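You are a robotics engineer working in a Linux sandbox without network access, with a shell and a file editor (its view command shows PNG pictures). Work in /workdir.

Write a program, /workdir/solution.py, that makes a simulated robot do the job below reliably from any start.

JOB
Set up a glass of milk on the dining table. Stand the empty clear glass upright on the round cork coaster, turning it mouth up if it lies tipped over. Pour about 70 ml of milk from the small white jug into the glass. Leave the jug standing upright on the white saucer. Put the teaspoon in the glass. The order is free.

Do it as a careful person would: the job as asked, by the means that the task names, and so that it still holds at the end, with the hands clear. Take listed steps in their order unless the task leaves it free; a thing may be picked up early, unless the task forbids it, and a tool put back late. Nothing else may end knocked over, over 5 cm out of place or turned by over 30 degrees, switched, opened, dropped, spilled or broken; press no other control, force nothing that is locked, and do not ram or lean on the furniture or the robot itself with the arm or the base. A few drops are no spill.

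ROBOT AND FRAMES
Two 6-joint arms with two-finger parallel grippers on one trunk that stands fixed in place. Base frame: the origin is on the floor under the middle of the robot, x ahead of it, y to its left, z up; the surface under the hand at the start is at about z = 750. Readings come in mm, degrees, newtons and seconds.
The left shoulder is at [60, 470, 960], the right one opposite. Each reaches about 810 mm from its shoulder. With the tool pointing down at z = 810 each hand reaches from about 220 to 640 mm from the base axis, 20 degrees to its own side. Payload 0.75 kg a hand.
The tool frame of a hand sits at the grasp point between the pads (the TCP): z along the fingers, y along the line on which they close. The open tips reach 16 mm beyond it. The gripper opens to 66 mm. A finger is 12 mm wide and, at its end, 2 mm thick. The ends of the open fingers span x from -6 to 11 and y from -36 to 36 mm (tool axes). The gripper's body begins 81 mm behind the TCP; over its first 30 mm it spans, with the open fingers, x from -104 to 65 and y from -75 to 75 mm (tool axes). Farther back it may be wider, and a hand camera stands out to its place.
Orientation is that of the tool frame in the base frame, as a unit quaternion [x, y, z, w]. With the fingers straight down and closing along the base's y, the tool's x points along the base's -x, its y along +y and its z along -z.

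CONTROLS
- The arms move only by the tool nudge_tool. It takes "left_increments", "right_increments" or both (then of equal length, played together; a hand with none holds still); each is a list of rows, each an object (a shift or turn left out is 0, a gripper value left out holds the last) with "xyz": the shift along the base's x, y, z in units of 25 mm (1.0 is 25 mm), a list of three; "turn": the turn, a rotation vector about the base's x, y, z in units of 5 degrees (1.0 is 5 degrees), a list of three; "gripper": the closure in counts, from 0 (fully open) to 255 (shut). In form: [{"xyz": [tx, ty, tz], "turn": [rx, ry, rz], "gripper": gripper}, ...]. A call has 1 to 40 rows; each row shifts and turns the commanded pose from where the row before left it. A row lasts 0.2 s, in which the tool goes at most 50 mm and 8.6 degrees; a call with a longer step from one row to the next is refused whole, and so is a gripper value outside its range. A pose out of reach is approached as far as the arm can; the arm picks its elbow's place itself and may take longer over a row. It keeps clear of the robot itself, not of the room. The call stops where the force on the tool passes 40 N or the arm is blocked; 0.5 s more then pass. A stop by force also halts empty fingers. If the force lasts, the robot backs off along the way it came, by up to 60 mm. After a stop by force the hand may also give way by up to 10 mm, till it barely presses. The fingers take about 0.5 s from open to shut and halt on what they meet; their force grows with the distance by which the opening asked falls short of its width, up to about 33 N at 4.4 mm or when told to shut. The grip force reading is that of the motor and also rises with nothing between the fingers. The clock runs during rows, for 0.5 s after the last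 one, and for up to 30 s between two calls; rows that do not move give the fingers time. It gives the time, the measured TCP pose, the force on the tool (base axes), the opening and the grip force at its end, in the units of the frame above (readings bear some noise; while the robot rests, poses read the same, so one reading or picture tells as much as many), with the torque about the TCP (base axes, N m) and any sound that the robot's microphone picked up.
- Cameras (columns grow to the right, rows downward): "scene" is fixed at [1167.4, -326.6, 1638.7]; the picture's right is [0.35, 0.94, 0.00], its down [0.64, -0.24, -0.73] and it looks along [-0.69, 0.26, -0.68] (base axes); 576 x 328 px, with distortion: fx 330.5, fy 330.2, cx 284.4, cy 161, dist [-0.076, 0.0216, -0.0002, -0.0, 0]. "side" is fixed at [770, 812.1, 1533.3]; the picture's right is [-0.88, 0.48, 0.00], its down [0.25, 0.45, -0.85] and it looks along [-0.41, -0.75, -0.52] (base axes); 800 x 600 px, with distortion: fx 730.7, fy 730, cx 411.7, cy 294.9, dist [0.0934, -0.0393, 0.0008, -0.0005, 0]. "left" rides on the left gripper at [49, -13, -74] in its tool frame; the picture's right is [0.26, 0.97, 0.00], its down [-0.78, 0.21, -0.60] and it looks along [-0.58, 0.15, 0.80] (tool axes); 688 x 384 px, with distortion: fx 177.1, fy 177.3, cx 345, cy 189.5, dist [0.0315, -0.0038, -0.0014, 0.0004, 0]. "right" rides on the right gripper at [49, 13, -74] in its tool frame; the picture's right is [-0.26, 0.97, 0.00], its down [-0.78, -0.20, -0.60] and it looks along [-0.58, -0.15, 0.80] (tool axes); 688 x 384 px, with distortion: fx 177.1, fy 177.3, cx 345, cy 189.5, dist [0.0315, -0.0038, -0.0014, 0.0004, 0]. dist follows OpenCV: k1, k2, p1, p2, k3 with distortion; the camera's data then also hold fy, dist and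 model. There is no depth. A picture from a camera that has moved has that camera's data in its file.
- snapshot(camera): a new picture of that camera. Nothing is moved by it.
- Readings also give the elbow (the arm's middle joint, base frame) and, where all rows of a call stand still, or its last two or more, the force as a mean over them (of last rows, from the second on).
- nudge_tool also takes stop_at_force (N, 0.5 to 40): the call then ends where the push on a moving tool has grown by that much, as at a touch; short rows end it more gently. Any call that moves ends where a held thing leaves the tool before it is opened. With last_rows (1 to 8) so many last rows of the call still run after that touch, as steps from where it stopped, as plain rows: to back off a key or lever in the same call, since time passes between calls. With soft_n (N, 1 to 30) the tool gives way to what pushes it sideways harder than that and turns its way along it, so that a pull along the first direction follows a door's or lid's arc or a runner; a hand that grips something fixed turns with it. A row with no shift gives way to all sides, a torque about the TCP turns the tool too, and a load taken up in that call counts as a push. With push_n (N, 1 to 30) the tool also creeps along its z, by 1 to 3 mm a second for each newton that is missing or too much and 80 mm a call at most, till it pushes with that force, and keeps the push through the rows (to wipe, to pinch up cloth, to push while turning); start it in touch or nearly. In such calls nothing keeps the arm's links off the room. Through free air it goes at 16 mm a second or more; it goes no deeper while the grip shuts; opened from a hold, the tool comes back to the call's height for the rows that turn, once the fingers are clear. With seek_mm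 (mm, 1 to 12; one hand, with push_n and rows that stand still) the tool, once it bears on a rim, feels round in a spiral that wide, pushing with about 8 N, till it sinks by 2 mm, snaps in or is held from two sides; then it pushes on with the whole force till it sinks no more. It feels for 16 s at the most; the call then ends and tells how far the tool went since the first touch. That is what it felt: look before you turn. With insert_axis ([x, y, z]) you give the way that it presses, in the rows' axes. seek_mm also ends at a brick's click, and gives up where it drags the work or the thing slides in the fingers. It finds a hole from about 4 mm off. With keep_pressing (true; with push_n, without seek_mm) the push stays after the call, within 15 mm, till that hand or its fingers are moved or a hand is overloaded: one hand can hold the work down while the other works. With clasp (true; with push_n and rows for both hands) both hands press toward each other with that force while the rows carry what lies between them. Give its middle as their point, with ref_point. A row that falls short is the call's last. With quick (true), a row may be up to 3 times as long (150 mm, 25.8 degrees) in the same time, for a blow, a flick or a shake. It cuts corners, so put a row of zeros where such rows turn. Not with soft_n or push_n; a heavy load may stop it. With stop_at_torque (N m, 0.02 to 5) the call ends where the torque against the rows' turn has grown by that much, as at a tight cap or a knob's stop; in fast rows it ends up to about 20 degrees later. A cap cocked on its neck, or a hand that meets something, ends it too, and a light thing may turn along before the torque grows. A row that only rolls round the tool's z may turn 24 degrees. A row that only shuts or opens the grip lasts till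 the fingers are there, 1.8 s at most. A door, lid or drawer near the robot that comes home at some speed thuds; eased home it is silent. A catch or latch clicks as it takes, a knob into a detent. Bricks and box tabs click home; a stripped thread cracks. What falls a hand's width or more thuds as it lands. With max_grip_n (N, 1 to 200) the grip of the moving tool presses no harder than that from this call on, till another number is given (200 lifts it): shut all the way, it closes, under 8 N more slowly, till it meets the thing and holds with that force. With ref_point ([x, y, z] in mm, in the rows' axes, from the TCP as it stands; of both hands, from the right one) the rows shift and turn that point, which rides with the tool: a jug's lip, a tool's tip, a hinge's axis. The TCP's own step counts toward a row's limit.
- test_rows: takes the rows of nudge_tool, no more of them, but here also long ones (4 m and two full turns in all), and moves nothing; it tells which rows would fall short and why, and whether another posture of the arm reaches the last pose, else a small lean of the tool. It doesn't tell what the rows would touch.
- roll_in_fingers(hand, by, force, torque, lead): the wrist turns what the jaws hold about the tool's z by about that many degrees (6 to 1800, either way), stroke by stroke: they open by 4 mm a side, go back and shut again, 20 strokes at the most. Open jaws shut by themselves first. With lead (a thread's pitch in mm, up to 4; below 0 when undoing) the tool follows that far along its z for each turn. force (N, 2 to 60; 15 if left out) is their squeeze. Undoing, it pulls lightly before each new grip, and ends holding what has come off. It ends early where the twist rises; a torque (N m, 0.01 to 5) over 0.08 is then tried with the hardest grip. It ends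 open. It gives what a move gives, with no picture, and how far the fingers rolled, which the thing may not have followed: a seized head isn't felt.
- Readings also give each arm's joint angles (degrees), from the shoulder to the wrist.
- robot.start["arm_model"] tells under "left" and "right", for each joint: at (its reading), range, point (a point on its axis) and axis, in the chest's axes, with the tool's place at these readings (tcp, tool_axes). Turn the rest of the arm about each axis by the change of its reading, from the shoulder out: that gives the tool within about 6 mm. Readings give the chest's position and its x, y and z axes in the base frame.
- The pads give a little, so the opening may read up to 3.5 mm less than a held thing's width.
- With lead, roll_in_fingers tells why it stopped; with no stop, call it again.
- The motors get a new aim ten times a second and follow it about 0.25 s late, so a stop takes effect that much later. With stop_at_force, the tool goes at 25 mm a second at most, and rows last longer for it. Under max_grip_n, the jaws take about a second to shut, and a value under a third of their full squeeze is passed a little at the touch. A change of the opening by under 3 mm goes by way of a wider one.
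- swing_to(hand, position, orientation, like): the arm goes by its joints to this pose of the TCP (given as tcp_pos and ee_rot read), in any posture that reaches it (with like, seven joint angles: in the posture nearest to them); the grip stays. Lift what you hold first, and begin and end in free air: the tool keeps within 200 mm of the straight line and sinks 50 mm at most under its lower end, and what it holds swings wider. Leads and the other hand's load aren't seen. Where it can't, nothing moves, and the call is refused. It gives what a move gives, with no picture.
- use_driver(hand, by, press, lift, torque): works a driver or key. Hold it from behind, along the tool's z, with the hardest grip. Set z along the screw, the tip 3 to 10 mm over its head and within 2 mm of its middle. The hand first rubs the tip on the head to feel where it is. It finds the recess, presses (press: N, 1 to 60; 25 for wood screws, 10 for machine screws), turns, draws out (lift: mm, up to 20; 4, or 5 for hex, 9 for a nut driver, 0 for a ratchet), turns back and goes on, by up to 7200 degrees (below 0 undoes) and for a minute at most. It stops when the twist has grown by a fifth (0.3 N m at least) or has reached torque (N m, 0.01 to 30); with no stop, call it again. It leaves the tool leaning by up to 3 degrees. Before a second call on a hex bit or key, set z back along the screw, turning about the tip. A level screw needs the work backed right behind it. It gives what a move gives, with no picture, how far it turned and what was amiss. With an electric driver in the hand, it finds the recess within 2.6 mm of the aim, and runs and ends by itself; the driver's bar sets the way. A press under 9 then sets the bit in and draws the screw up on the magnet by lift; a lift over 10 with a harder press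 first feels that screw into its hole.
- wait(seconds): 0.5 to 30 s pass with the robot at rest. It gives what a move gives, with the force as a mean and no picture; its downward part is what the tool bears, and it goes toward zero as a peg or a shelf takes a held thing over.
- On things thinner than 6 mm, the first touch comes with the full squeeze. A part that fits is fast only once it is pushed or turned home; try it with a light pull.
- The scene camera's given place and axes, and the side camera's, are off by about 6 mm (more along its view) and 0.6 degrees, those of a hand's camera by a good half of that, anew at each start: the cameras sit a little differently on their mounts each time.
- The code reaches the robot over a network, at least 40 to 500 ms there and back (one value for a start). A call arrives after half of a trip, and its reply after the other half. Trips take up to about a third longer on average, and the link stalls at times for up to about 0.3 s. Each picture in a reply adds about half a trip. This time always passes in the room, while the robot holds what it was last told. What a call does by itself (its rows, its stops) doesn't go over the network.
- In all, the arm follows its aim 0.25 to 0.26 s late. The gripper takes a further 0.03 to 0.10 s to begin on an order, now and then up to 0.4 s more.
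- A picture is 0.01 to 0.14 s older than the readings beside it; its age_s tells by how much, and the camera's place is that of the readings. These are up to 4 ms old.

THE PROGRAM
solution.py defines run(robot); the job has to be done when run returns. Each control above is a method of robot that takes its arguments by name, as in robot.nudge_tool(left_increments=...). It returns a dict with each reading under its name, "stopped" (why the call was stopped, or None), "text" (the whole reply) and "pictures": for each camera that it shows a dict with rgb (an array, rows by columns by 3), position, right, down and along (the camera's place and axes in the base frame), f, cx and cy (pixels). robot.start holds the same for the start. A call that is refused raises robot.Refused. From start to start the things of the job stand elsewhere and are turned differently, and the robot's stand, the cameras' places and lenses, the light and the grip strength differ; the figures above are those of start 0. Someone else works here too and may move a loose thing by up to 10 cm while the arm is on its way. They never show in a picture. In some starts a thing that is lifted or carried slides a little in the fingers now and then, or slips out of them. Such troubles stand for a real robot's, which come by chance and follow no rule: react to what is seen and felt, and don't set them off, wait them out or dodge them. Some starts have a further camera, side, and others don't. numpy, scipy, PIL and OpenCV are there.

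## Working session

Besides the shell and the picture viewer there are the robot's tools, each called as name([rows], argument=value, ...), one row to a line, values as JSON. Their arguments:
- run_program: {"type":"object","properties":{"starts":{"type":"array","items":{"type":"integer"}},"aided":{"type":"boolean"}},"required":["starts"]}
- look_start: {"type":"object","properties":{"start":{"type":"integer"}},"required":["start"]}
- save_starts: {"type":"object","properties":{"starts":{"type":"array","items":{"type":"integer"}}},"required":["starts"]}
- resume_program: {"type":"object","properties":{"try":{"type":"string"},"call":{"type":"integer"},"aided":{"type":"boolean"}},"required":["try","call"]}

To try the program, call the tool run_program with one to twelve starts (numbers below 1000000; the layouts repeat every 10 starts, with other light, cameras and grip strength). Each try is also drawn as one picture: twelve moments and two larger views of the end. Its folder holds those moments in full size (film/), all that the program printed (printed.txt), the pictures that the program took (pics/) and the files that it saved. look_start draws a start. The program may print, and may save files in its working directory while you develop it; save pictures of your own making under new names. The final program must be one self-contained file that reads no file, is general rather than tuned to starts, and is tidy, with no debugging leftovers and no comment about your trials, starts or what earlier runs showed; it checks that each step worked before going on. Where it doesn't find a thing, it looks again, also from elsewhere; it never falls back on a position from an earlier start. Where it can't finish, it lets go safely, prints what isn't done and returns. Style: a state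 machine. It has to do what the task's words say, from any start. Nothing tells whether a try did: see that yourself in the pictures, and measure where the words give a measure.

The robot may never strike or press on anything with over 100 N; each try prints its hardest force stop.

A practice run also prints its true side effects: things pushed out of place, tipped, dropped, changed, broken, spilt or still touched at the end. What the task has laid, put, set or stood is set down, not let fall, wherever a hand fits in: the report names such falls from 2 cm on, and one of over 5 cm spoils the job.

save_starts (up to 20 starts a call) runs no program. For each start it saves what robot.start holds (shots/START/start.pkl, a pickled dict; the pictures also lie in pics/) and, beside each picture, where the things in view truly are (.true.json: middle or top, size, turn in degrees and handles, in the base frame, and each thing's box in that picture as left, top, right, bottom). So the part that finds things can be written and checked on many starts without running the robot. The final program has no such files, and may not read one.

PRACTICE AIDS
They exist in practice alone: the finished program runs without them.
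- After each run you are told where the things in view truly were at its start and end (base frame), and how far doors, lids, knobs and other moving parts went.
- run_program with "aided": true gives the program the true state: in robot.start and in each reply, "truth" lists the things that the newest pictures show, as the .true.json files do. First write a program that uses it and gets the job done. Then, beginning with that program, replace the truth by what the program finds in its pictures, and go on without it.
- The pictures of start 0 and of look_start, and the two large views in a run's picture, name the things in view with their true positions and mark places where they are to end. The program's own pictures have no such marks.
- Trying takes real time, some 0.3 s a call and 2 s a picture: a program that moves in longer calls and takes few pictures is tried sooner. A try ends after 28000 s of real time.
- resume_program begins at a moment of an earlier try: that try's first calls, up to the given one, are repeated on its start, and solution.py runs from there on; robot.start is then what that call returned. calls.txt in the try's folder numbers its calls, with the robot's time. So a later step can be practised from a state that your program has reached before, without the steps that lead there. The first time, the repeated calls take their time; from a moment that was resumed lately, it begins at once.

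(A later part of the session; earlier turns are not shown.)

```bash
cd /workdir && cat src/c_shapes.py src/d_view.py src/e_things.py
```

```text
# ---------------------------------------------------------------- shapes, each in its own frame with z up

JUG_HEIGHTS = np.array([0, 5.9, 13.9, 21.8, 29.7, 37.7, 47.6, 57.5, 67.4, 75.3, 83.2, 91.2, 99.1])
JUG_RADII = np.array([27.3, 30.1, 32.9, 35.5, 37.4, 37.8, 36.5, 34.2, 31.7, 30.2, 29.9, 30.7, 31.4])
JUG_LIP = np.array([-39.5, 0.0, 99.1])
GLASS_HEIGHT, GLASS_RIM, GLASS_FOOT, GLASS_FLOOR, GLASS_WALL = 92.0, 38.6, 34.1, 12.0, 1.8
COASTER_RADIUS, COASTER_TOP = 49.2, 6.0
SAUCER_RADIUS, SAUCER_RIM, SAUCER_WELL = 75.3, 18.3, 6.0
SPOON_HANDLE = np.array([[-70, 3.0, 2.8], [-66, 4.6, 3.2], [-50, 4.3, 3.6], [-20, 3.2, 8.6], [10, 2.0, 13.8],
                         [29, 3.2, 13.0]])     # place along the spoon, half the width, height
SPOON_TIP = np.array([69.2, 0.0, 9.7])
SPOON_LEAN = 54.0                              # its slope when it leans in the glass


def jug_parts():
    """The jug, with its handle along x and its spout opposite."""
    angle = np.r_[np.arange(-180, -60, 12), np.arange(-60, 60, 6), np.arange(60, 180, 12)]
    body = []
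    for z, radius in zip(JUG_HEIGHTS, JUG_RADII):
        r = radius + 8.1 * max(0.0, (z - 75.2) / 23.9) ** 0.84 * np.exp(-(angle / 19.0) ** 2)
        body.append(np.c_[-r * np.cos(np.radians(angle)), r * np.sin(np.radians(angle)), np.full(len(r), z)])
    sweep = np.radians([122, 95, 70, 45, 20, -5, -30, -55, -80, -108])
    reach = np.array([27.8, 26.8, 28.0, 29.1, 28.9, 27.3, 25.0, 25.8, 30.0, 36.5])
    spine = np.c_[44 + reach * np.cos(sweep), 0 * sweep, 60 + reach * np.sin(sweep)]
    across = np.cross(unit(np.gradient(spine, axis=0)), [0, 1, 0])
    oval = ring(1.0, 0.0, 12)
    oval = np.sign(oval) * np.abs(oval) ** 0.7
    handle = [p + 4.0 * oval[:, :1] * n + 6.7 * oval[:, 1:2] * [0, 1, 0] for p, n in zip(spine, across)]
    return loft(body) + loft(handle)


def spoon_parts():
    """The teaspoon as it lies, with its bowl towards x."""
    edge = ring(1.0, 0.0, 20) * [22.9, 14.5, 0]
    bowl = np.vstack([edge + [46.3, 0, 9.7], 0.6 * edge + [46.3, 0, 2.6]])
    return [bowl] + loft([np.array([[x, y, h] for y in (-w, w) for h in (z - 2, z)]) for x, w, z in SPOON_HANDLE])


def tin_parts():
    """The tea tin, a square box with round corners."""
    corner = ring(15.0, 0.0, 16) @ rot_z(11.25).T
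    return loft([corner + np.sign(corner) * (half - 15.0) + z * UP for half, z in ((38.5, 0), (37.5, 116))])


def hand_balls():
    """Balls (x, y, z, radius) that cover a hand from its rail to its wrist, in the tool's frame."""
    rail = [[x, y, -88, 17] for x in (-21, 9) for y in (-63, -38, -13, 13, 38, 63)]
    housing = [[x, y, -115, 24] for x in (-90, -62) for y in (-12, 12)]
    cameras = [[52, y, -80, 17] for y in (-12, 12)] + [[38, 0, -100, 20]]
    return np.array(rail + housing + cameras + [[-8, 0, -120, 40], [0, 0, -160, 34], [0, 0, -200, 42]], float)


HAND_BALLS = hand_balls()
FINGER_BALLS = np.array([[3, 2, 12, 5], [3, 3, 3, 7], [3, 5, -9, 10], [8, 8, -26, 11], [-4, 8, -26, 11],
                         [16, 14, -52, 17], [-10, 14, -52, 17]], float)
FINGER_PARTS = [
    np.array([[x, y, z] for z, xs, ys in ((17.5, (-2, 11), (-1, 2.5)), (-55, (-25, 25.5), (4, 29)))
              for x in xs for y in ys]),
    np.array([[x, y, z] for x, z in ((14, -30), (26, -46), (32, -52), (33.5, -59), (29, -68), (20, -95),
                                     (-28, -95), (-25, -55)) for y in (3, 27)])]
FINGER_TIP = np.array([3.0, 0.0, 16.0])
FINGER_PLANES = [ConvexHull(part).equations for part in FINGER_PARTS]
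FINGER_EDGES = np.vstack([np.linspace([10.0, 1.4, 13.7], [19.3, 18.3, -30.0], 14),
                          np.linspace([-1.7, 0.3, 11.6], [-22.0, 5.4, -50.0], 14),
                          np.linspace([7.0, 0.0, 15.7], [1.9, 0.0, 15.1], 5)])


def both_fingers(points, width):
    """Points of one finger, placed for this opening and mirrored onto the other."""
    points = points + [0.0, width / 2, 0.0]
    return np.vstack([points, points * [1, -1, 1]])


# ---------------------------------------------------------------- pictures

def camera_pose(picture):
    u, _, v = np.linalg.svd(np.array([picture['right'], picture['down'], picture['along']], float).T)
    return Pose(picture['position'], u @ v)


def blurred(image, sigma):
    return cv2.GaussianBlur(image, (0, 0), sigma)


class View:
    """One picture: its lens, its colour channels, and what hides parts of the room in it."""

    def __init__(self, picture, hand):
        self.hand, self.tool, self.width = hand, hand.pose, hand.width
        self.rgb, self.unblocked = np.asarray(picture['rgb']), None
        self.focal = np.array([picture['f'], picture.get('fy', picture['f'])])
        self.centre = np.array([picture['cx'], picture['cy']])
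        self.dist = np.asarray(picture.get('dist', np.zeros(5)), float)
        rgb = self.rgb.astype(np.float32)
        light = np.log(rgb.mean(axis=2) + 12)
        self.channels = {'white': rgb.min(axis=2), 'red': rgb[..., 0], 'warm': rgb[..., 0] - 0.6 * rgb[..., 2],
                         'plain': 100 * (rgb[..., 2] + 6) / (np.maximum(rgb[..., 0], rgb[..., 2]) + 6),
                         'rough': 600 * blurred(np.abs(light - blurred(light, 1.6)), 0.9)}

    @property
    def pose(self):
        return self.tool @ self.hand.mount

    def pixels(self, local):
        """Where points given in the camera's frame fall in the picture."""
        depth = np.maximum(local[..., 2], 1e-3)
        x, y = np.clip(local[..., 0] / depth, -2.6, 2.6), np.clip(local[..., 1] / depth, -2.0, 2.0)
        k1, k2, p1, p2, k3 = self.dist
        r2 = np.minimum(x * x + y * y, 6.0)
        gain = 1 + r2 * (k1 + r2 * (k2 + r2 * k3))
        bent = [x * gain + 2 * p1 * x * y + p2 * (r2 + 2 * x * x), y * gain + p1 * (r2 + 2 * y * y) + 2 * p2 * x * y]
        return np.stack(bent, axis=-1) * self.focal + self.centre

    def project(self, points):
        return self.pixels(self.pose.inverse()(points))

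    def rays(self, pixels):
        """The directions of pixels in the camera's frame."""
        matrix = np.array([[self.focal[0], 0, self.centre[0]], [0, self.focal[1], self.centre[1]], [0, 0, 1]])
        flat = cv2.undistortPoints(np.asarray(pixels, float).reshape(-1, 1, 2), matrix, self.dist)[:, 0]
        return np.c_[flat, np.ones(len(flat))]

    def shows(self, local):
        """Which points of the camera's frame are in the picture and not behind the camera's own fingers."""
        pixels = self.pixels(local)
        limit = np.array(self.rgb.shape[1::-1]) - 4
        seen = (local[:, 2] > 15) & (pixels > 3).all(axis=1) & (pixels < limit).all(axis=1)
        seen[seen] = ~behind_fingers(self.hand.mount, local[seen], self.width)
        return seen

    def mask(self, things):
        """Sets the channel 'free' to those pixels that show neither the fingers nor any of these things."""
        if self.unblocked is None:
            rows, columns = np.mgrid[2:self.rgb.shape[0]:4, 2:self.rgb.shape[1]:4]
            rays = self.rays(np.stack([columns, rows], axis=-1))
            clear = ~behind_fingers(self.hand.mount, 300 * rays, self.width).reshape(rows.shape)
            self.unblocked = cv2.resize(clear.astype(np.uint8), self.rgb.shape[1::-1], interpolation=cv2.INTER_NEAREST)
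        free = self.unblocked.copy()
        for thing in things:
            for part in map(self.pose.inverse() @ thing.pose, thing.parts):
                if part[:, 2].min() > 10:
                    cv2.fillConvexPoly(free, cv2.convexHull(self.pixels(part).astype(np.int32)), 0)
        self.channels['free'] = cv2.erode(free, np.ones((7, 7)), borderValue=0).astype(np.float32)

    def sample(self, channel, pixels):
        grid = pixels.astype(np.float32)
        values = cv2.remap(self.channels[channel], grid[..., 0], grid[..., 1], cv2.INTER_CUBIC,
                           borderMode=cv2.BORDER_REPLICATE)
        return np.maximum(values, 0.0)

    def silhouette(self, parts, relative, spacing=2.5):
        """Points on the outline of a shape made of convex parts, with their outward normals in the picture."""
        points, normals, places, borders = [np.zeros((0, 3))], [np.zeros((0, 2))], [np.zeros((0, 2))], []
        for number, part in enumerate(parts):
            local = relative(part)
            if local[:, 2].min() < 10:
                continue
            pixels = self.pixels(local)
            corner = cv2.convexHull(pixels.astype(np.float32), returnPoints=False)[:, 0]
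            if len(corner) < 3:
                continue
            after = np.roll(corner, -1)
            side = pixels[after] - pixels[corner]
            length = np.linalg.norm(side, axis=1) + 1e-9
            normal = np.c_[side[:, 1], -side[:, 0]] / length[:, None]
            run = np.r_[0, np.cumsum(length)]
            along = np.arange(spacing * (number * 0.618 % 1), min(run[-1], 3000), spacing)
            k = np.searchsorted(run, along, 'right') - 1
            share = (along - run[k]) / length[k]
            a, b = corner[k], after[k]
            in_depth = share * local[a, 2] / (share * local[a, 2] + (1 - share) * local[b, 2])
            points.append(part[a] + in_depth[:, None] * (part[b] - part[a]))
            normals.append(normal[k])
            places.append(pixels[a] + share[:, None] * side[k])
            borders.append((normal, (normal * pixels[corner]).sum(axis=1)))
        points, normals, places = map(np.vstack, (points, normals, places))
        outer = np.ones(len(points), bool)
        for normal, offset in borders:
            outer[outer] = ((places + 0.6 * normals)[outer] @ normal.T - offset).max(axis=1) > 0
        return points[outer], normals[outer]

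    def edges(self, channel, pixels, normals, reach):
        """Offset along each normal to the best edge that is bright inside, and its contrast.

        The channel 'rough' shows thin lines, and in it a ridge is sought in place of an edge."""
        steps = np.arange(-reach - 4, reach + 4.01, 0.5)
        profile = self.sample(channel, pixels[:, None] + steps[:, None] * normals[:, None])
        if channel == 'rough':
            answer = -3.0 * ndimage.gaussian_filter1d(profile, 2.8, order=2, mode='nearest')
        else:
            answer = -ndimage.gaussian_filter1d(profile, 1.3, order=1, mode='nearest')
        level = ndimage.uniform_filter1d(profile, 9, mode='nearest') + 15
        merit = answer / level ** 0.5 * np.exp(-0.5 * (steps / (1.2 * reach)) ** 2)
        k, row = np.argmax(merit[:, 8:-8], axis=1) + 8, np.arange(len(pixels))
        for _ in range(2):
            climb = 1 * (answer[row, k + 1] > answer[row, k]) - 1 * (answer[row, k - 1] > answer[row, k])
            k = np.clip(k + climb, 1, len(steps) - 2)
        a, b, c = answer[row, k - 1], answer[row, k], answer[row, k + 1]
        peak = np.clip(0.5 * (a - c) / np.minimum(a - 2 * b + c, -1e-6), -1, 1)
        return steps[k] + 0.5 * peak, b / level[row, k]


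def behind_planes(origin, points, planes):
    """Which of the lines from origin to the points cross a convex body."""
    start = planes[:, :3] @ origin + planes[:, 3]
    rate = (points - origin) @ planes[:, :3].T
    cut = -start / np.where(np.abs(rate) < 1e-9, 1e-9, rate)
    return np.where(rate < 0, cut, 0).max(axis=1) < np.where(rate >= 0, cut, 1).min(axis=1)


def behind_fingers(mount, local, width):
    points, hidden = mount(local), np.zeros(len(local), bool)
    for mirror, planes in itertools.product(([1, 1, 1], [1, -1, 1]), FINGER_PLANES):
        gap = [0.0, width / 2, 0.0]
        hidden |= behind_planes(mount.p * mirror - gap, points * mirror - gap, planes)
    return hidden


def fit_mount(mount, views):
    """The camera's true place on the hand, from the dark fingers' outline before a bright background."""
    fields = []
    for view in views:
        grey = cv2.resize(view.rgb.astype(np.float32).mean(axis=2), None, fx=3, fy=3, interpolation=cv2.INTER_CUBIC)
        dark = (grey < 0.56 * np.percentile(grey, 75)).astype(np.uint8)
        distance = cv2.distanceTransform(1 - dark, cv2.DIST_L2, 5) - cv2.distanceTransform(dark, cv2.DIST_L2, 5)
        fields.append(blurred(distance.astype(float), 1.5) / 3)

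    def misfit(twist):
        back, misses = mount.nudged(twist).inverse(), []
        for view, field in zip(views, fields):
            pixels = 3 * view.pixels(back(both_fingers(FINGER_EDGES, view.width))) + 1
            misses.append(ndimage.map_coordinates(field, pixels.T[::-1], order=1, mode='nearest'))
        return np.concatenate(misses + [twist[:3] / 8, 1.5 * twist[3:]])

    twist = np.zeros(6)
    for scale in (10.0, 2.0, 0.5):
        twist = least_squares(misfit, twist, loss='soft_l1', f_scale=scale).x
    return mount.nudged(twist), np.mean(np.abs(misfit(twist)) < 1.0)


# ---------------------------------------------------------------- things

Grasp = namedtuple('Grasp', 'tool held depth cost')
Mark = namedtuple('Mark', 'points normals channel needs_wood')
FACETS = unit([v for v in itertools.product((-2, -1, 0, 1, 2), repeat=3) if np.gcd.reduce(v) == 1])


def cross_matrix(v):
    return np.array([[0, -v[2], v[1]], [v[2], 0, -v[0]], [-v[1], v[0], 0]])


def carried(offset):
    """How a twist about one point reads at another point, offset from it."""
    matrix = np.eye(6)
    matrix[:3, 3:] = -np.radians(cross_matrix(offset))
    return matrix


def wall_pinch(bearing, radius, z, lean, roll):
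    """The tool's pose in a vessel's frame with one finger inside the wall and one outside."""
    R = pointing(bearing + 180, lean, roll)
    return Pose(radius * towards(bearing) + z * UP - R @ FINGER_TIP, R)


def wall_grasp(bearing, radius, rim, depth, lean, hang, roll):
    """A pinch that reaches in at one lean; the vessel then hangs from it at another."""
    tool, held = (wall_pinch(bearing, radius, rim - depth, angle, roll) for angle in (lean, hang))
    return Grasp(tool, held.inverse(), depth, 0.0)


class Thing:
    """An object of known shape. It rests in the room, or rides in the frame of the hand that holds it."""

    size = 6
    name, parts = '', []
    channel, contrast = 'white', 0.06       # where its outline shows, and the least contrast of that
    tone, depth, levels = 'plain', 0.9, ()  # where its body shows, how strongly, and at which heights
    yaws = (0,)                             # the headings that look different
    convincing = 0.5                        # the share of its outline that shows it to be there
    opening, thinnest = 29.0, 1.5           # the fingers' gap to reach round it, and their least gap while it is held
    secure = 17.0                           # how far the fingertips have to reach for a safe hold
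    give = 8.0                              # how far the hand trails once the table bears it

    def __init__(self):
        self.place, self.holder, self.base = None, None, None
        self.lost, self.misses, self.stops, self.witnesses = True, 0, 0, set()
        self.corners = np.vstack(self.parts)
        self.planes = np.c_[FACETS, -(self.corners @ FACETS.T).max(axis=0)]
        self.middle = (self.corners.min(axis=0) + self.corners.max(axis=0)) / 2
        surface = np.vstack([np.vstack(np.linspace(*np.split(part, 2), 8)) for part in self.parts])
        self.skin = surface[np.unique(np.round(surface / 12), axis=0, return_index=True)[1]]

    @property
    def pose(self):
        carrier = self.holder or self.base
        return carrier.pose @ self.place if carrier else self.place

    @property
    def centre(self):
        return self.pose(self.middle)

    def rests(self):
        """The ways in which it may lie on the table at the origin."""
        return [Pose(TABLE * UP, rot_z(yaw)) for yaw in self.yaws]

    def freedom(self, pose, length, angle):
        """A spread over those shifts and turns that are open to it and change its looks."""
        if self.holder:
            return np.array([length, length / 3, length, angle, angle, angle / 2], float)
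        return np.array([length, length, 0, 0, 0, angle * (len(self.yaws) > 1 or pose.tilt > 45)], float)

    def links(self):
        """How errors in the estimate of each item move this thing."""
        if not self.holder:
            return [(self, np.eye(6))]
        tool = self.holder.pose
        (hand, matrix), = self.holder.links()
        return [(self, np.kron(np.eye(2), tool.R)), (hand, carried(self.pose.p - tool.p) @ matrix)]

    def spread(self, sizes):
        """The covariance of errors of these sizes; a held thing turns about the fingertips."""
        lever = carried(self.place.p - FINGER_TIP) if self.holder else np.eye(6)
        return lever @ np.diag(np.square(sizes)) @ lever.T

    def correct(self, twist):
        self.place = self.place.nudged(twist)

    def cues(self, rest):
        """What to search for: a channel, how strongly it answers, a height and the parts that show there."""
        return [(self.tone, self.depth, level, self.parts) for level in self.levels]

    def marks(self, view, relative):
        """The sets of its points to look for in a view."""
        return [Mark(*view.silhouette(self.parts, relative), self.channel, True)]

    def glints(self, view):
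        """Whether its colour shows it to be in its place, whatever its outline does."""
        return False

    def grasps(self):
        """The ways to take hold of it where it rests."""
        return []

    def reach(self):
        """How far the fingertips of its holder reach past its nearest part between them."""
        points = self.place(np.vstack([self.corners, self.skin]))
        between = (np.abs(points[:, 0] - FINGER_TIP[0]) < 16) & (np.abs(points[:, 1]) < 14)
        return FINGER_TIP[2] - points[between, 2].min(initial=FINGER_TIP[2])

    def hides(self, eye, points):
        inside = self.pose.inverse()
        return behind_planes(inside(eye), inside(points), self.planes)

    def distance(self, points):
        """How far points are from the thing's hull, at the least."""
        return (self.pose.inverse()(points) @ self.planes[:, :3].T + self.planes[:, 3]).max(axis=-1)


class Saucer(Thing):
    name, parts = 'saucer', loft([ring(SAUCER_RADIUS - 1.5, SAUCER_RIM - 2, 48), ring(SAUCER_RADIUS, SAUCER_RIM, 48)])
    tone, depth, levels, top = 'white', 2.0, (17,), SAUCER_WELL


class Coaster(Thing):
    name, parts = 'coaster', loft([ring(COASTER_RADIUS, 0, 48), ring(COASTER_RADIUS, COASTER_TOP, 48)])
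    channel, tone, depth, levels, top = 'red', 'warm', 1.2, (6,), COASTER_TOP

    def marks(self, view, relative):
        """Its side may be lit or dark, so its lower edge counts only where the side hardly shows."""
        points, normals = view.silhouette(self.parts, relative)
        side = view.pixels(relative(points)) - view.pixels(relative(points + COASTER_TOP * UP))
        sure = (points[:, 2] > COASTER_TOP / 2) | ((side * normals).sum(axis=1) < 1.8)
        return [Mark(points[sure], normals[sure], self.channel, True)]


class Jug(Thing):
    name, parts = 'jug', jug_parts()
    tone, depth, levels, yaws = 'white', 1.6, (17, 38, 80), range(0, 360, 15)

    def grasps(self):
        return [wall_grasp(side * bearing, 28.5, JUG_LIP[2], 27, 5, -3, roll)._replace(cost=bearing / 40)
                for bearing in (42, 80, 120) for side in (1, -1) for roll in (90, -90)]


class Tin(Thing):
    name, parts = 'tea tin', tin_parts()
    channel, contrast, levels, yaws = 'plain', 0.04, (17, 80, 110), range(0, 90, 15)
    convincing = 0.25


class Spoon(Thing):
    name, parts = 'teaspoon', spoon_parts()
    levels, yaws = (6,), range(0, 360, 8)
    convincing, opening, thinnest, secure, give = 0.4, 20.0, 0.6, 0.0, 4.0

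    def glints(self, view):
        """Glare and mirrored things blur its outline, but along its spine it stays grey."""
        x = np.linspace(-62, 56, 24)
        spine = self.pose(np.c_[x, 0 * x, np.interp(x, SPOON_HANDLE[:, 0], SPOON_HANDLE[:, 2])])
        spine = spine[view.shows(view.pose.inverse()(spine))]
        return len(spine) > 8 and np.mean(view.sample('plain', view.project(spine)[None]) > 50) > 0.6

    def grasps(self):
        """Pinches across the handle with the lower fingertip on the table."""
        found, alongs, acrosses = [], (-48, -42, -36, -18, 0, 18, 36, 42, 48), range(-39, 40, 13)
        for x, along, across, yaw in itertools.product((-48, -36, -10, 6), alongs, acrosses, (0, 180)):
            R = turn([across, along, 0]) @ pointing(yaw)
            height = np.interp(x, SPOON_HANDLE[:, 0], SPOON_HANDLE[:, 2])
            tool = Pose([x, 0, height] - R @ FINGER_TIP, R)
            depth = tool(both_fingers(FINGER_PARTS[0], self.opening))[:, 2].min() / -R[2, 2] + 1.5
            tool = tool.shifted(depth * R[:, 2])
            if depth > 3.0:
                found.append(Grasp(tool, tool.inverse(), depth, abs(along) / 6 + abs(across) / 2))
        return found


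class Glass(Thing):
    """The glass shows by thin lines at its rim, its floor and its sides. Lying, it also mirrors a pale veil."""

    name, parts = 'glass', loft([ring(GLASS_FOOT, 0, 48), ring(GLASS_RIM, GLASS_HEIGHT, 48)])
    contrast, depth, levels = 0.045, 0.4, (38,)
    convincing = 0.33
    rim, floor = ring(GLASS_RIM, GLASS_HEIGHT - 0.7, 48), ring(GLASS_FOOT - 0.9, GLASS_FLOOR, 48)
    filled = False

    def rests(self):
        lying = rot_y(90 - np.degrees(np.arctan((GLASS_RIM - GLASS_FOOT) / GLASS_HEIGHT)))
        flat = Pose([-GLASS_HEIGHT / 2, 0, TABLE + GLASS_FOOT], lying)
        return super().rests() + [Pose(R=rot_z(yaw)) @ flat for yaw in range(0, 360, 10)]

    def grasps(self):
        radius = GLASS_RIM - 2.0
        if self.pose.tilt > 45:
            return [wall_grasp(heading(self.pose.R[2]), radius, GLASS_HEIGHT, 30, 17, 3, roll) for roll in (90, -90)]
        return [wall_grasp(bearing, radius, GLASS_HEIGHT, 27, 4, 3, roll)
                for bearing in range(0, 360, 30) for roll in (90, -90)]

    def hides(self, eye, points):
        """Only its foot does, and what it holds."""
        inside = self.pose.inverse()
        return behind_planes(inside(eye), inside(points), np.vstack([self.planes, [0, 0, 1, -32]]))

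    def cues(self, rest):
        if rest.tilt > 45:
            return super().cues(rest)
        return [('rough', 1.2, GLASS_HEIGHT - 1, loft(list(self.rim) + [self.rim[0]]))]

    def marks(self, view, relative):
        lying = (view.pose @ relative).tilt > 45
        points, normals = view.silhouette(self.parts if lying else [np.vstack([self.rim, self.floor])], relative)
        sides = (points[:, 2] < GLASS_HEIGHT - 4) & (lying | (points[:, 2] > GLASS_FLOOR + 4))
        marks = [Mark(points[sides], normals[sides], 'white' if lying else 'rough', lying),
                 Mark(*view.silhouette([self.rim], relative), 'rough', False)]
        return marks if self.filled else marks + [Mark(*view.silhouette([self.floor], relative), 'rough', True)]
```

```bash
cd /workdir && cat src/f_belief.py src/g_search.py src/h_scene.py
```

```text
# ---------------------------------------------------------------- fitting outlines, and the estimate of all places

FEWEST_MARKS = 20       # a shorter piece of outline fits too many places


def before_wood(eye, points, screens):
    """Which points are seen against the bare table, with nothing before or behind them."""
    rays = points - eye
    behind = eye + rays * np.maximum((TABLE - eye[2]) / np.minimum(rays[:, 2:], -1e-3), 1.0)
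    bare = ((behind[:, :2] > TABLE_LOW) & (behind[:, :2] < TABLE_HIGH)).all(axis=1)
    return bare & in_sight(eye, behind, screens)


def in_sight(eye, points, screens):
    seen = np.ones(len(points), bool)
    for screen in screens:
        seen[seen] = ~screen.hides(eye, points[seen])
    return seen


class Sighting:
    """The fit of things' outlines to one picture, from coarse to fine.

    The unknowns are a twist of the camera and one of each thing, with the given covariance."""

    def __init__(self, view, poses, prior, screens, hints=None):
        self.view, self.poses, self.things, self.screens = view, poses, list(poses), screens
        self.count, self.shown, self.support = {}, {}, {}
        self.twists = np.concatenate([np.zeros(6)] + [poses[t].twist_to((hints or poses)[t]) for t in poses])
        for narrowing in (0.1, 0.05, 0.0) if hints else (1.0, 0.6, 0.3, 0.1, 0.0):
            start = self.twists
            rows, misses, reaches = self.measure(prior * narrowing ** 2)
            for _ in range(4):
                left = misses + rows @ (self.twists - start)
                weight = 1 / (1 + (left / np.maximum(0.6, reaches / 4)) ** 2) / np.maximum(1.5, reaches / 2) ** 2
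                self.information = rows.T @ (rows * weight[:, None])
                self.pull = self.information @ start - rows.T @ (weight * misses)
                self.twists = prior @ np.linalg.solve(np.eye(len(prior)) + self.information @ prior, self.pull)

    def pose(self, thing):
        return self.poses[thing].nudged(self.twists.reshape(-1, 6)[1 + self.things.index(thing)])

    def judged(self):
        return [thing for thing in self.things if self.count[thing] >= FEWEST_MARKS]

    def measure(self, doubt):
        """Each found edge's miss, and how it changes with the twists.

        Misses are counted in pixels, or in 0.7 mm where a thing is so near that this is more."""
        view, pivot = self.view, self.view.tool.p
        eye = view.pose.turned(self.twists[3:6], pivot).shifted(self.twists[:3])
        back = eye.inverse()
        rows, notes = [np.zeros((0, len(doubt)))], [np.zeros((0, 2))]
        for k, thing in enumerate(self.things):
            pose, whole, votes, before = self.pose(thing), 0, [np.zeros(0)], len(rows)
            screens = [screen for screen in self.screens if screen is not thing]
            for points, normals, channel, needs_wood in thing.marks(view, back @ pose):
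                points, whole = pose(points), whole + len(points)
                seen = view.shows(back(points))
                seen[seen] = (before_wood if needs_wood else in_sight)(eye.p, points[seen], screens)
                if not seen.any():
                    continue
                points, normals = points[seen], normals[seen]
                pixels = view.pixels(back(points))
                slope = np.stack([((view.pixels(back(points + 0.1 * axis)) - pixels) * normals).sum(axis=1) / 0.1
                                  for axis in np.eye(3)], axis=1)
                scale = np.maximum(1.0, 0.7 * np.linalg.norm(slope, axis=1, keepdims=True))
                slope /= scale
                block = np.zeros((len(points), len(doubt)))
                block[:, :6] = -np.c_[slope, np.radians(np.cross(points - pivot, slope))]
                block[:, 6 * k + 6:6 * k + 12] = np.c_[slope, np.radians(np.cross(points - pose.p, slope))]
                reach = np.clip(np.round(3 * np.sqrt(abs(np.mean(((block @ doubt) * block).sum(axis=1))))), 3, 24)
                offset, contrast = view.edges(channel, pixels, normals * scale, reach)
                found = contrast > thing.contrast
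                rows.append(block[found])
                notes.append(np.c_[-offset, np.full(len(offset), reach)][found])
                votes.append(np.where(found & (np.abs(offset) < (1.4 if channel == 'rough' else 1.0)), 1.0, -0.3))
            votes = np.concatenate(votes)
            if len(votes) < FEWEST_MARKS:
                del rows[before:], notes[before:]
            self.count[thing], self.shown[thing] = len(votes), len(votes) / max(whole, 1)
            self.support[thing] = votes.sum() / max(len(votes), 1)
        return (np.vstack(rows), *np.vstack(notes).T)


class Belief:
    """One Gaussian estimate of the hands' reading errors and the places of all things."""

    def __init__(self, items):
        ends = np.cumsum([item.size for item in items])
        self.slots = {item: slice(end - item.size, end) for item, end in zip(items, ends)}
        self.cov = np.zeros((ends[-1], ends[-1]))

    def restart(self, item, spread):
        """Forgets what ties the item to the others and gives it this spread."""
        self.loosen(item, spread, 0.0)

    def loosen(self, item, spread, keep=1.0):
        slot = self.slots[item]
        self.cov[slot, :] *= np.reshape(keep, (-1, 1))
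        self.cov[:, slot] *= keep
        self.cov[slot, slot] += item.spread(spread)

    def mapping(self, items):
        matrix = np.zeros((6 * len(items), len(self.cov)))
        for k, item in enumerate(items):
            for owner, block in item.links():
                matrix[6 * k:6 * k + 6, self.slots[owner]] += block
        return matrix

    def doubt(self, view, thing):
        """How uncertain the thing's place is across the camera's line of sight, in mm."""
        shift = np.hstack([-carried(thing.pose.p - view.tool.p)[:3], np.eye(6)[:3]]) @ self.mapping([view.hand, thing])
        across = cross_matrix(unit(thing.pose.p - view.pose.p)) @ shift
        return np.sqrt(np.trace(across @ self.cov @ across.T))

    def fit(self, view, things, screens, hints=None, loose=None):
        """Fits things to a fresh picture without changing the estimate; loose adds spreads to some items."""
        mapping = self.mapping([view.hand] + things)
        added = np.concatenate([(loose or {}).get(item, np.zeros(6)) for item in [view.hand] + things])
        prior = mapping @ self.cov @ mapping.T + np.diag(added ** 2)
        return Sighting(view, {thing: thing.pose for thing in things}, prior, screens, hints)

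    def accept(self, sighting):
        mapping = self.mapping([sighting.view.hand] + sighting.things)
        shared = self.cov @ mapping.T
        gain = shared @ np.linalg.inv(np.eye(len(mapping)) + sighting.information @ mapping @ shared)
        self.cov -= gain @ sighting.information @ shared.T
        self.cov = (self.cov + self.cov.T) / 2
        change = gain @ sighting.pull
        for item, slot in self.slots.items():
            if change[slot].any():
                item.correct(change[slot])
        sighting.view.tool = sighting.view.hand.pose


class Hand(Arm):
    """An arm whose readings are corrected by what its camera has seen.

    The correction is made of joint offsets, a fixed offset of the tool, and a rest that fades with travel."""

    size = 18
    PASSING = np.array([1.8, 1.8, 1.8, 0.3, 0.3, 0.3])
    SPREAD = np.r_[[2.0] * 6, [4.0] * 3, [1.5] * 3, PASSING]

    def __init__(self, robot, side):
        super().__init__(robot, side)
        self.errors = np.zeros(self.size)
        self.given_mount = self.reading.inverse() @ camera_pose(robot.start['pictures'][side])
        self.mount = self.given_mount
        self.last_look, self.aligned = self.reading, False
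        self.load, self.way_out = None, []

    def true_pose(self, q):
        e = self.errors
        return (self.forward(q + e[:6]) @ Pose(e[6:9], turn(e[9:12]))).nudged(e[12:])

    def solve(self, pose):
        """The joint readings at which the tool truly has this pose."""
        e = self.errors
        return self.joints(pose.nudged(-e[12:]) @ Pose(e[6:9], turn(e[9:12])).inverse()) - e[:6]

    @property
    def pose(self):
        return self.true_pose(self.q)

    @property
    def target(self):
        return self.true_pose(self.wanted)

    def links(self):
        elbow, wrist, axes, tool = self.chain(self.q + self.errors[:6])
        origins = np.array([self.shoulder, self.shoulder, elbow, wrist, wrist, wrist])
        joints = np.c_[np.radians(np.cross(axes, tool.p - origins)), axes].T
        return [(self, np.hstack([joints, np.kron(np.eye(2), tool.R), np.eye(6)]))]

    @staticmethod
    def spread(sizes):
        return np.diag(np.square(sizes))

    def correct(self, change):
        self.errors += change

    def balls(self, q, opening):
        """Centres and radii of balls that cover the fingers, the hand and the arm."""
        elbow, wrist, _, _ = self.chain(q + self.errors[:6])
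        local = np.vstack([both_fingers(FINGER_BALLS[:, :3], opening), HAND_BALLS[:, :3]])
        centres = np.vstack([self.true_pose(q)(local), np.linspace(wrist, elbow, 7)[1:]])
        return centres, np.r_[FINGER_BALLS[:, 3], FINGER_BALLS[:, 3], HAND_BALLS[:, 3], [38.0] * 6]

    def hides(self, eye, points):
        centres, radii = self.balls(self.q, self.width)
        rays, offsets = points - eye, centres - eye
        share = np.clip(rays @ offsets.T / (rays ** 2).sum(axis=1, keepdims=True), 0, 1)
        return (np.linalg.norm(share[..., None] * rays[:, None] - offsets, axis=2) < radii + 5).any(axis=1)

    def photograph(self, belief):
        picture = self.robot.snapshot(camera=self.side)['pictures'][self.side]
        self.reading = camera_pose(picture) @ self.given_mount.inverse()
        self.q = self.joints(self.reading)
        length, angle = self.last_look.gap(self.reading)
        keep = np.exp(-0.08 - length / 400 - angle / 90)
        self.errors[12:] *= keep
        belief.loosen(self, np.r_[np.zeros(12), self.PASSING * np.sqrt(1 - keep ** 2)], np.r_[np.ones(12), [keep] * 6])
        self.last_look = self.reading
        return View(picture, self)


# ---------------------------------------------------------------- searching the table

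CELL = 3.0
GRID = np.stack(np.meshgrid(*map(np.arange, TABLE_LOW, TABLE_HIGH, (CELL, CELL)), [TABLE], indexing='ij'), -1)[:, :, 0]


def evidence(views, tone, depth, level):
    """For each cell at this height, how surely nearly all views show something unlike wood there."""
    layers = []
    for view in views:
        local = view.pose.inverse()(GRID + level * UP)
        pixels = view.pixels(local)
        seen = (view.sample('free', pixels) > 0.9) & (local[..., 2] > 15)
        value = np.log(view.sample(tone, pixels) + 8)
        if seen.any():
            layers.append(np.where(seen, np.clip((value - np.percentile(value[seen], 35)) / depth, 0, 1), 2.0))
    layers = np.sort(layers + [np.full(GRID.shape[:2], 2.0)], axis=0)
    rank = (layers < 2).sum(axis=0) // 4
    return np.take_along_axis(layers, rank[None], axis=0)[0].astype(np.float32)


def template(parts, rest, level):
    """A shape's section at this height and a band around it, as masks on the grid."""
    mask = np.zeros((71, 71), np.uint8)
    for part in map(rest, parts):
        if part[:, 2].min() - 7 < TABLE + level < part[:, 2].max() + 7:
            outline = cv2.convexHull((16 * (part[:, 1::-1] / CELL + 35)).astype(np.int32))
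            cv2.fillConvexPoly(mask, outline, 1, shift=4)
    away = cv2.distanceTransform(1 - mask, cv2.DIST_L2, 3)
    return mask.astype(np.float32), ((away > 1) & (away < 6)).astype(np.float32)


def candidates(views, thing, count):
    """The poses at which the thing would best explain what stands out from the wood."""
    maps, found = lru_cache(None)(partial(evidence, views)), []
    for rest in thing.rests():
        score = 0.0
        for tone, depth, level, parts in thing.cues(rest):
            seen, (inside, band) = maps(tone, depth, level), template(parts, rest, level)
            score += cv2.filter2D(np.where(seen > 1, 0.2, seen).astype(np.float32), -1,
                                  inside / inside.sum() - band / band.sum(), borderType=cv2.BORDER_REPLICATE)
        peaks = np.argwhere(score == ndimage.maximum_filter(score, 15))
        for cell in sorted(map(tuple, peaks), key=score.__getitem__)[-3:]:
            found.append((score[cell], rest.shifted(GRID[cell] - TABLE * UP)))
    chosen = []
    for _, pose in sorted(found, key=lambda entry: -entry[0]):
        alike = [apart(pose(thing.middle), other(thing.middle)) < 25 and pose.gap(other)[1] < 40 for other in chosen]
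        if not any(alike) and sum(abs(pose.tilt - other.tilt) < 45 for other in chosen) < count:
            chosen.append(pose)
    return chosen


def examine(views, thing, pose, known, leeway):
    """Refines a guess of a resting thing's pose in the nearest views; returns the support for it and the pose."""
    near = [view for view in views if view.shows(view.pose.inverse()([pose(thing.middle)]))[0]]
    near.sort(key=lambda view: np.linalg.norm(view.pose.p - pose.p))
    support = 0.0
    for length, angle in ((5, 8), (3, 4)):
        prior = np.diag(np.r_[np.zeros(6), thing.freedom(pose, length, angle) + leeway] ** 2)
        fits = [Sighting(view, {thing: pose}, prior, known) for view in near[:6]]
        weights = np.array([fit.shown[thing] ** 2 for fit in fits])
        if weights.sum() < 0.2:
            return 0.0, pose
        supports = np.array([max(fit.support[thing], 0.01) for fit in fits])
        support = weights @ supports / (weights.sum() + 0.1)
        pose = pose.nudged(np.average([fit.twists[6:] for fit in fits], 0, weights * supports ** 3))
    return support, pose


def standing(pose, turned=0.0):
    """The upright pose on the table beneath a pose."""
    return Pose([*pose.p[:2], TABLE], rot_z(pose.yaw + turned))


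def seated(thing, pose, known):
    """A vessel's pose at the height of what it stands on."""
    if pose.tilt > 20 or not isinstance(thing, (Glass, Jug)):
        return pose
    tops = [base.top for base in known if isinstance(base, (Coaster, Saucer)) and apart(base.pose.p, pose.p) < 45]
    return Pose([*pose.p[:2], TABLE + max(tops, default=0.0)], pose.R)


def search(views, thing, known, least=0.0, hunches=(), leeway=0.0):
    """The pose of a thing that rests on the table, or None if no place convinces.

    Hunches are further poses to examine. Leeway lets it float and lean, to make up for errors in the camera's place."""
    for view in views:
        view.mask(known)
    guesses = [seated(thing, pose, known) for pose in (*candidates(views, thing, 6), *hunches)]
    support, pose = max((examine(views, thing, pose, known, leeway) for pose in guesses), key=lambda entry: entry[0])
    return pose if support > max(thing.convincing, least) else None


# ---------------------------------------------------------------- the scene as it is known

VAGUE = 16.0        # the doubt about a place beyond which its outline is searched for
LEEWAY = np.array([0.0, 0.0, 15.0, 3.0, 3.0, 0.0])


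def inner_radius(level):
    return GLASS_FOOT - GLASS_WALL + (GLASS_RIM - GLASS_FOOT) * level / GLASS_HEIGHT


def far_edges(glass, eye, levels):
    """For each level, points on the far side of a liquid's surface in the glass."""
    away = heading(glass.pose.inverse()(eye)) + 180
    arc = np.array([towards(away + angle) for angle in range(-48, 49, 4)])
    return glass.pose([inner_radius(level) * arc + level * UP for level in levels])


def milk_in(glass, view):
    """Millilitres in the glass, from the far edge of the milk's white surface."""
    levels = np.arange(GLASS_FLOOR / 2, 70.0, 0.25)
    pixels = view.project(far_edges(glass, view.pose.p, levels))
    white, plain = (np.median(view.sample(channel, pixels), axis=1) for channel in ('white', 'plain'))
    pale_beneath = np.roll(np.minimum.accumulate((plain > 52) & (white > 45)), 14)
    fall = -ndimage.gaussian_filter1d(white, 4, order=1) * (levels > GLASS_FLOOR) * (levels < 64)
    edge = np.argmax(fall * pale_beneath)
    if edge == 0 or white[:edge - 12].mean() < 1.4 * white[edge + 16]:
        return 0.0
    return np.pi * inner_radius((levels[edge] + GLASS_FLOOR) / 2) ** 2 * (levels[edge] - GLASS_FLOOR) / 1000


def dark_share(glass, view, milk):
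    """The part of the milk's surface that something darker breaks or hides."""
    level = GLASS_FLOOR + 1000 * milk / (np.pi * inner_radius(GLASS_FLOOR + 10) ** 2)
    surface = np.vstack([ring(radius, level, 3 * radius) for radius in range(2, 28, 2)])
    white = view.sample('white', view.project(glass.pose(surface))[None])
    return np.mean(white < 0.5 * np.median(white))


class Scene:
    """The hands and the things, kept up to date by looking."""

    def __init__(self, robot):
        self.hands = [Hand(robot, 'right'), Hand(robot, 'left')]
        self.things = [Saucer(), Coaster(), Jug(), Tin(), Spoon(), Glass()]
        self.saucer, self.coaster, self.jug, self.tin, self.spoon, self.glass = self.things
        self.landmarks = self.things[:3]
        self.belief = Belief(self.hands + self.things)
        self.milk, self.poured = 0.0, False
        for hand in self.hands:
            self.belief.restart(hand, hand.SPREAD)

    def other(self, hand):
        return self.hands[hand is self.hands[0]]

    def known(self):
        return [thing for thing in self.things if not thing.lost]

    def holding(self):
        return any(hand.load for hand in self.hands)

    def missing(self):
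        return [thing for thing in self.things if thing.lost and thing is not self.tin]

    def stands_on(self, thing, base, within):
        if thing.lost or base.lost or thing.holder:
            return False
        return thing.pose.tilt < 20 and apart(thing.pose.p, base.pose.p) < within

    def is_covered(self, base):
        return base in (self.saucer, self.coaster) and any(self.stands_on(v, base, 40) for v in (self.glass, self.jug))

    def glass_is_placed(self):
        return self.stands_on(self.glass, self.coaster, 12)

    def jug_is_placed(self):
        return self.stands_on(self.jug, self.saucer, 12)

    def lay(self, thing, pose, length=4.0, angle=5.0):
        """Enters a thing as resting at this pose."""
        if thing.holder:
            thing.holder.load = thing.holder = None
        thing.place, thing.base, thing.lost, thing.misses = pose, None, False, 0
        self.belief.restart(thing, thing.freedom(pose, length, angle))
        for vessel in (self.glass, self.jug):
            if not (vessel.lost or vessel.holder):
                vessel.place = seated(vessel, vessel.place, self.known())

    def attach(self, thing, hand, grasp):
        """Enters a thing as held, halfway between where it was and how it will hang."""
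        before = hand.pose.inverse() @ thing.pose
        thing.place = grasp.held.nudged(grasp.held.twist_to(before) * (thing is not self.spoon) / 2)
        thing.holder, hand.load = hand, thing
        self.belief.restart(thing, thing.freedom(thing.pose, 3, 7))

    def lose(self, thing):
        if thing.holder or thing.base:
            self.lay(thing, thing.pose)
        thing.lost = True

    def look(self, hand, surveying=False):
        """Corrects the estimate by a new picture. Returns the view and the things that it shows in their places."""
        view = hand.photograph(self.belief)
        if surveying:
            self.anchor(view)
        things, screens = self.known(), self.known() + [self.other(hand)]
        if self.spoon.holder or self.spoon.base:        # off the table its mirroring outline misleads
            things.remove(self.spoon)
        if not hand.aligned:
            things = [thing for thing in things if self.belief.doubt(view, thing) < VAGUE]
        if hand.load in things:
            self.follow(view, hand.load, screens)
        for thing in things:
            if thing.holder:
                self.belief.loosen(thing, thing.freedom(thing.pose, 0.8, 1.5))
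        sighting = self.belief.fit(view, things, screens)
        if self.weak(sighting):
            sighting = self.refit(sighting)
        self.belief.accept(sighting)
        seen = [thing for thing in sighting.judged() if sighting.support[thing] > 0.6 * thing.convincing]
        seen += [thing for thing in things if not surveying and thing.glints(view)]
        for thing in seen:
            thing.misses = 0
        return view, seen

    def follow(self, view, thing, screens):
        """Finds out whether a held thing has slid in the fingers."""
        places = [thing.place.shifted([0, 0, way]) for way in (0, 7, 14, 21)]
        spread, rated = thing.freedom(thing.pose, 2.5, 5), []
        for place in places:
            with supposing(thing, place=place):
                fit = self.belief.fit(view, [thing], screens, loose={thing: spread})
            rated.append(fit.support[thing] * fit.count[thing] / (fit.count[thing] + 20))
        if max(rated) > max(rated[0] + 0.12, 0.3):
            thing.place = places[np.argmax(rated)]
            self.belief.restart(thing, spread)

    @staticmethod
    def weak(sighting):
        return [thing for thing in sighting.judged() if sighting.support[thing] < thing.convincing]

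    def refit(self, sighting):
        """Tries whether the hand is off or things have shifted a little, and leaves out those that are gone."""
        view, screens, things = sighting.view, sighting.screens, list(sighting.things)
        retry = self.belief.fit(view, things, screens, loose={view.hand: 3 * Hand.PASSING})
        if len(self.weak(retry)) + 1 < len(self.weak(sighting)):
            self.belief.loosen(view.hand, np.r_[np.zeros(12), 3 * Hand.PASSING])
            sighting = retry
        sound = [thing for thing in things if thing not in self.weak(sighting)]
        for thing in self.weak(sighting):
            spread = thing.freedom(thing.pose, *((3, 6) if thing.holder else (9, 12)))
            retry = self.belief.fit(view, sound + [thing], screens, loose={thing: spread})
            if retry.count[thing] >= 30 and retry.support[thing] > max(thing.convincing, sighting.support[thing]) + 0.2:
                self.belief.loosen(thing, spread)
            elif sighting.support[thing] < thing.convincing / 2:
                things.remove(thing)
                thing.misses += sighting.shown[thing] > 0.4 and not self.is_covered(thing)
        return self.belief.fit(view, things, screens)

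    def anchor(self, view):
        """Searches one picture for the landmarks that are known too vaguely to be tracked, and fits the hand to them.

        The first hand to find one sets the frame; the other is aligned once both have found the same."""
        hand, eye, hints = view.hand, view.pose.p, {}
        sure = [thing for thing in self.known() if self.belief.doubt(view, thing) < VAGUE]
        with contextlib.ExitStack() as found:
            for thing in self.landmarks:
                if thing in sure or thing.holder or (thing.lost and self.is_aligned()):
                    continue
                pose = search([view], thing, sure + list(hints), 0.72 * thing.lost, leeway=LEEWAY)
                if pose and thing.lost:
                    self.lay(thing, standing(pose), 60, 10)
                if pose and unit(pose.p - eye) @ unit(thing.pose.p - eye) > 0.97 and pose.gap(thing.pose)[1] < 30:
                    hints[thing] = pose
                    thing.witnesses.add(hand)
                    found.enter_context(supposing(thing, place=pose))
        if hints:
            self.belief.accept(self.belief.fit(view, list(hints), [], hints))
            hand.aligned |= not self.other(hand).aligned
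        if any(len(thing.witnesses) == 2 for thing in hints):
            hand.aligned = self.other(hand).aligned = True

    def is_aligned(self):
        return all(hand.aligned for hand in self.hands)

    def find(self, views, things, least=0.0):
        """Searches these views for those of the things that are lost or were missed in their places."""
        for thing in things:
            if thing.misses >= 2 and not thing.holder:
                self.lose(thing)
        for thing in things:
            if thing.lost and views:
                turns = (0, -20, 20, -40, 40)[:len(thing.yaws)] if thing.place else ()
                pose = search(views, thing, self.known(), least, [standing(thing.pose, angle) for angle in turns])
                if pose:
                    self.lay(thing, pose, 6, 6)
```

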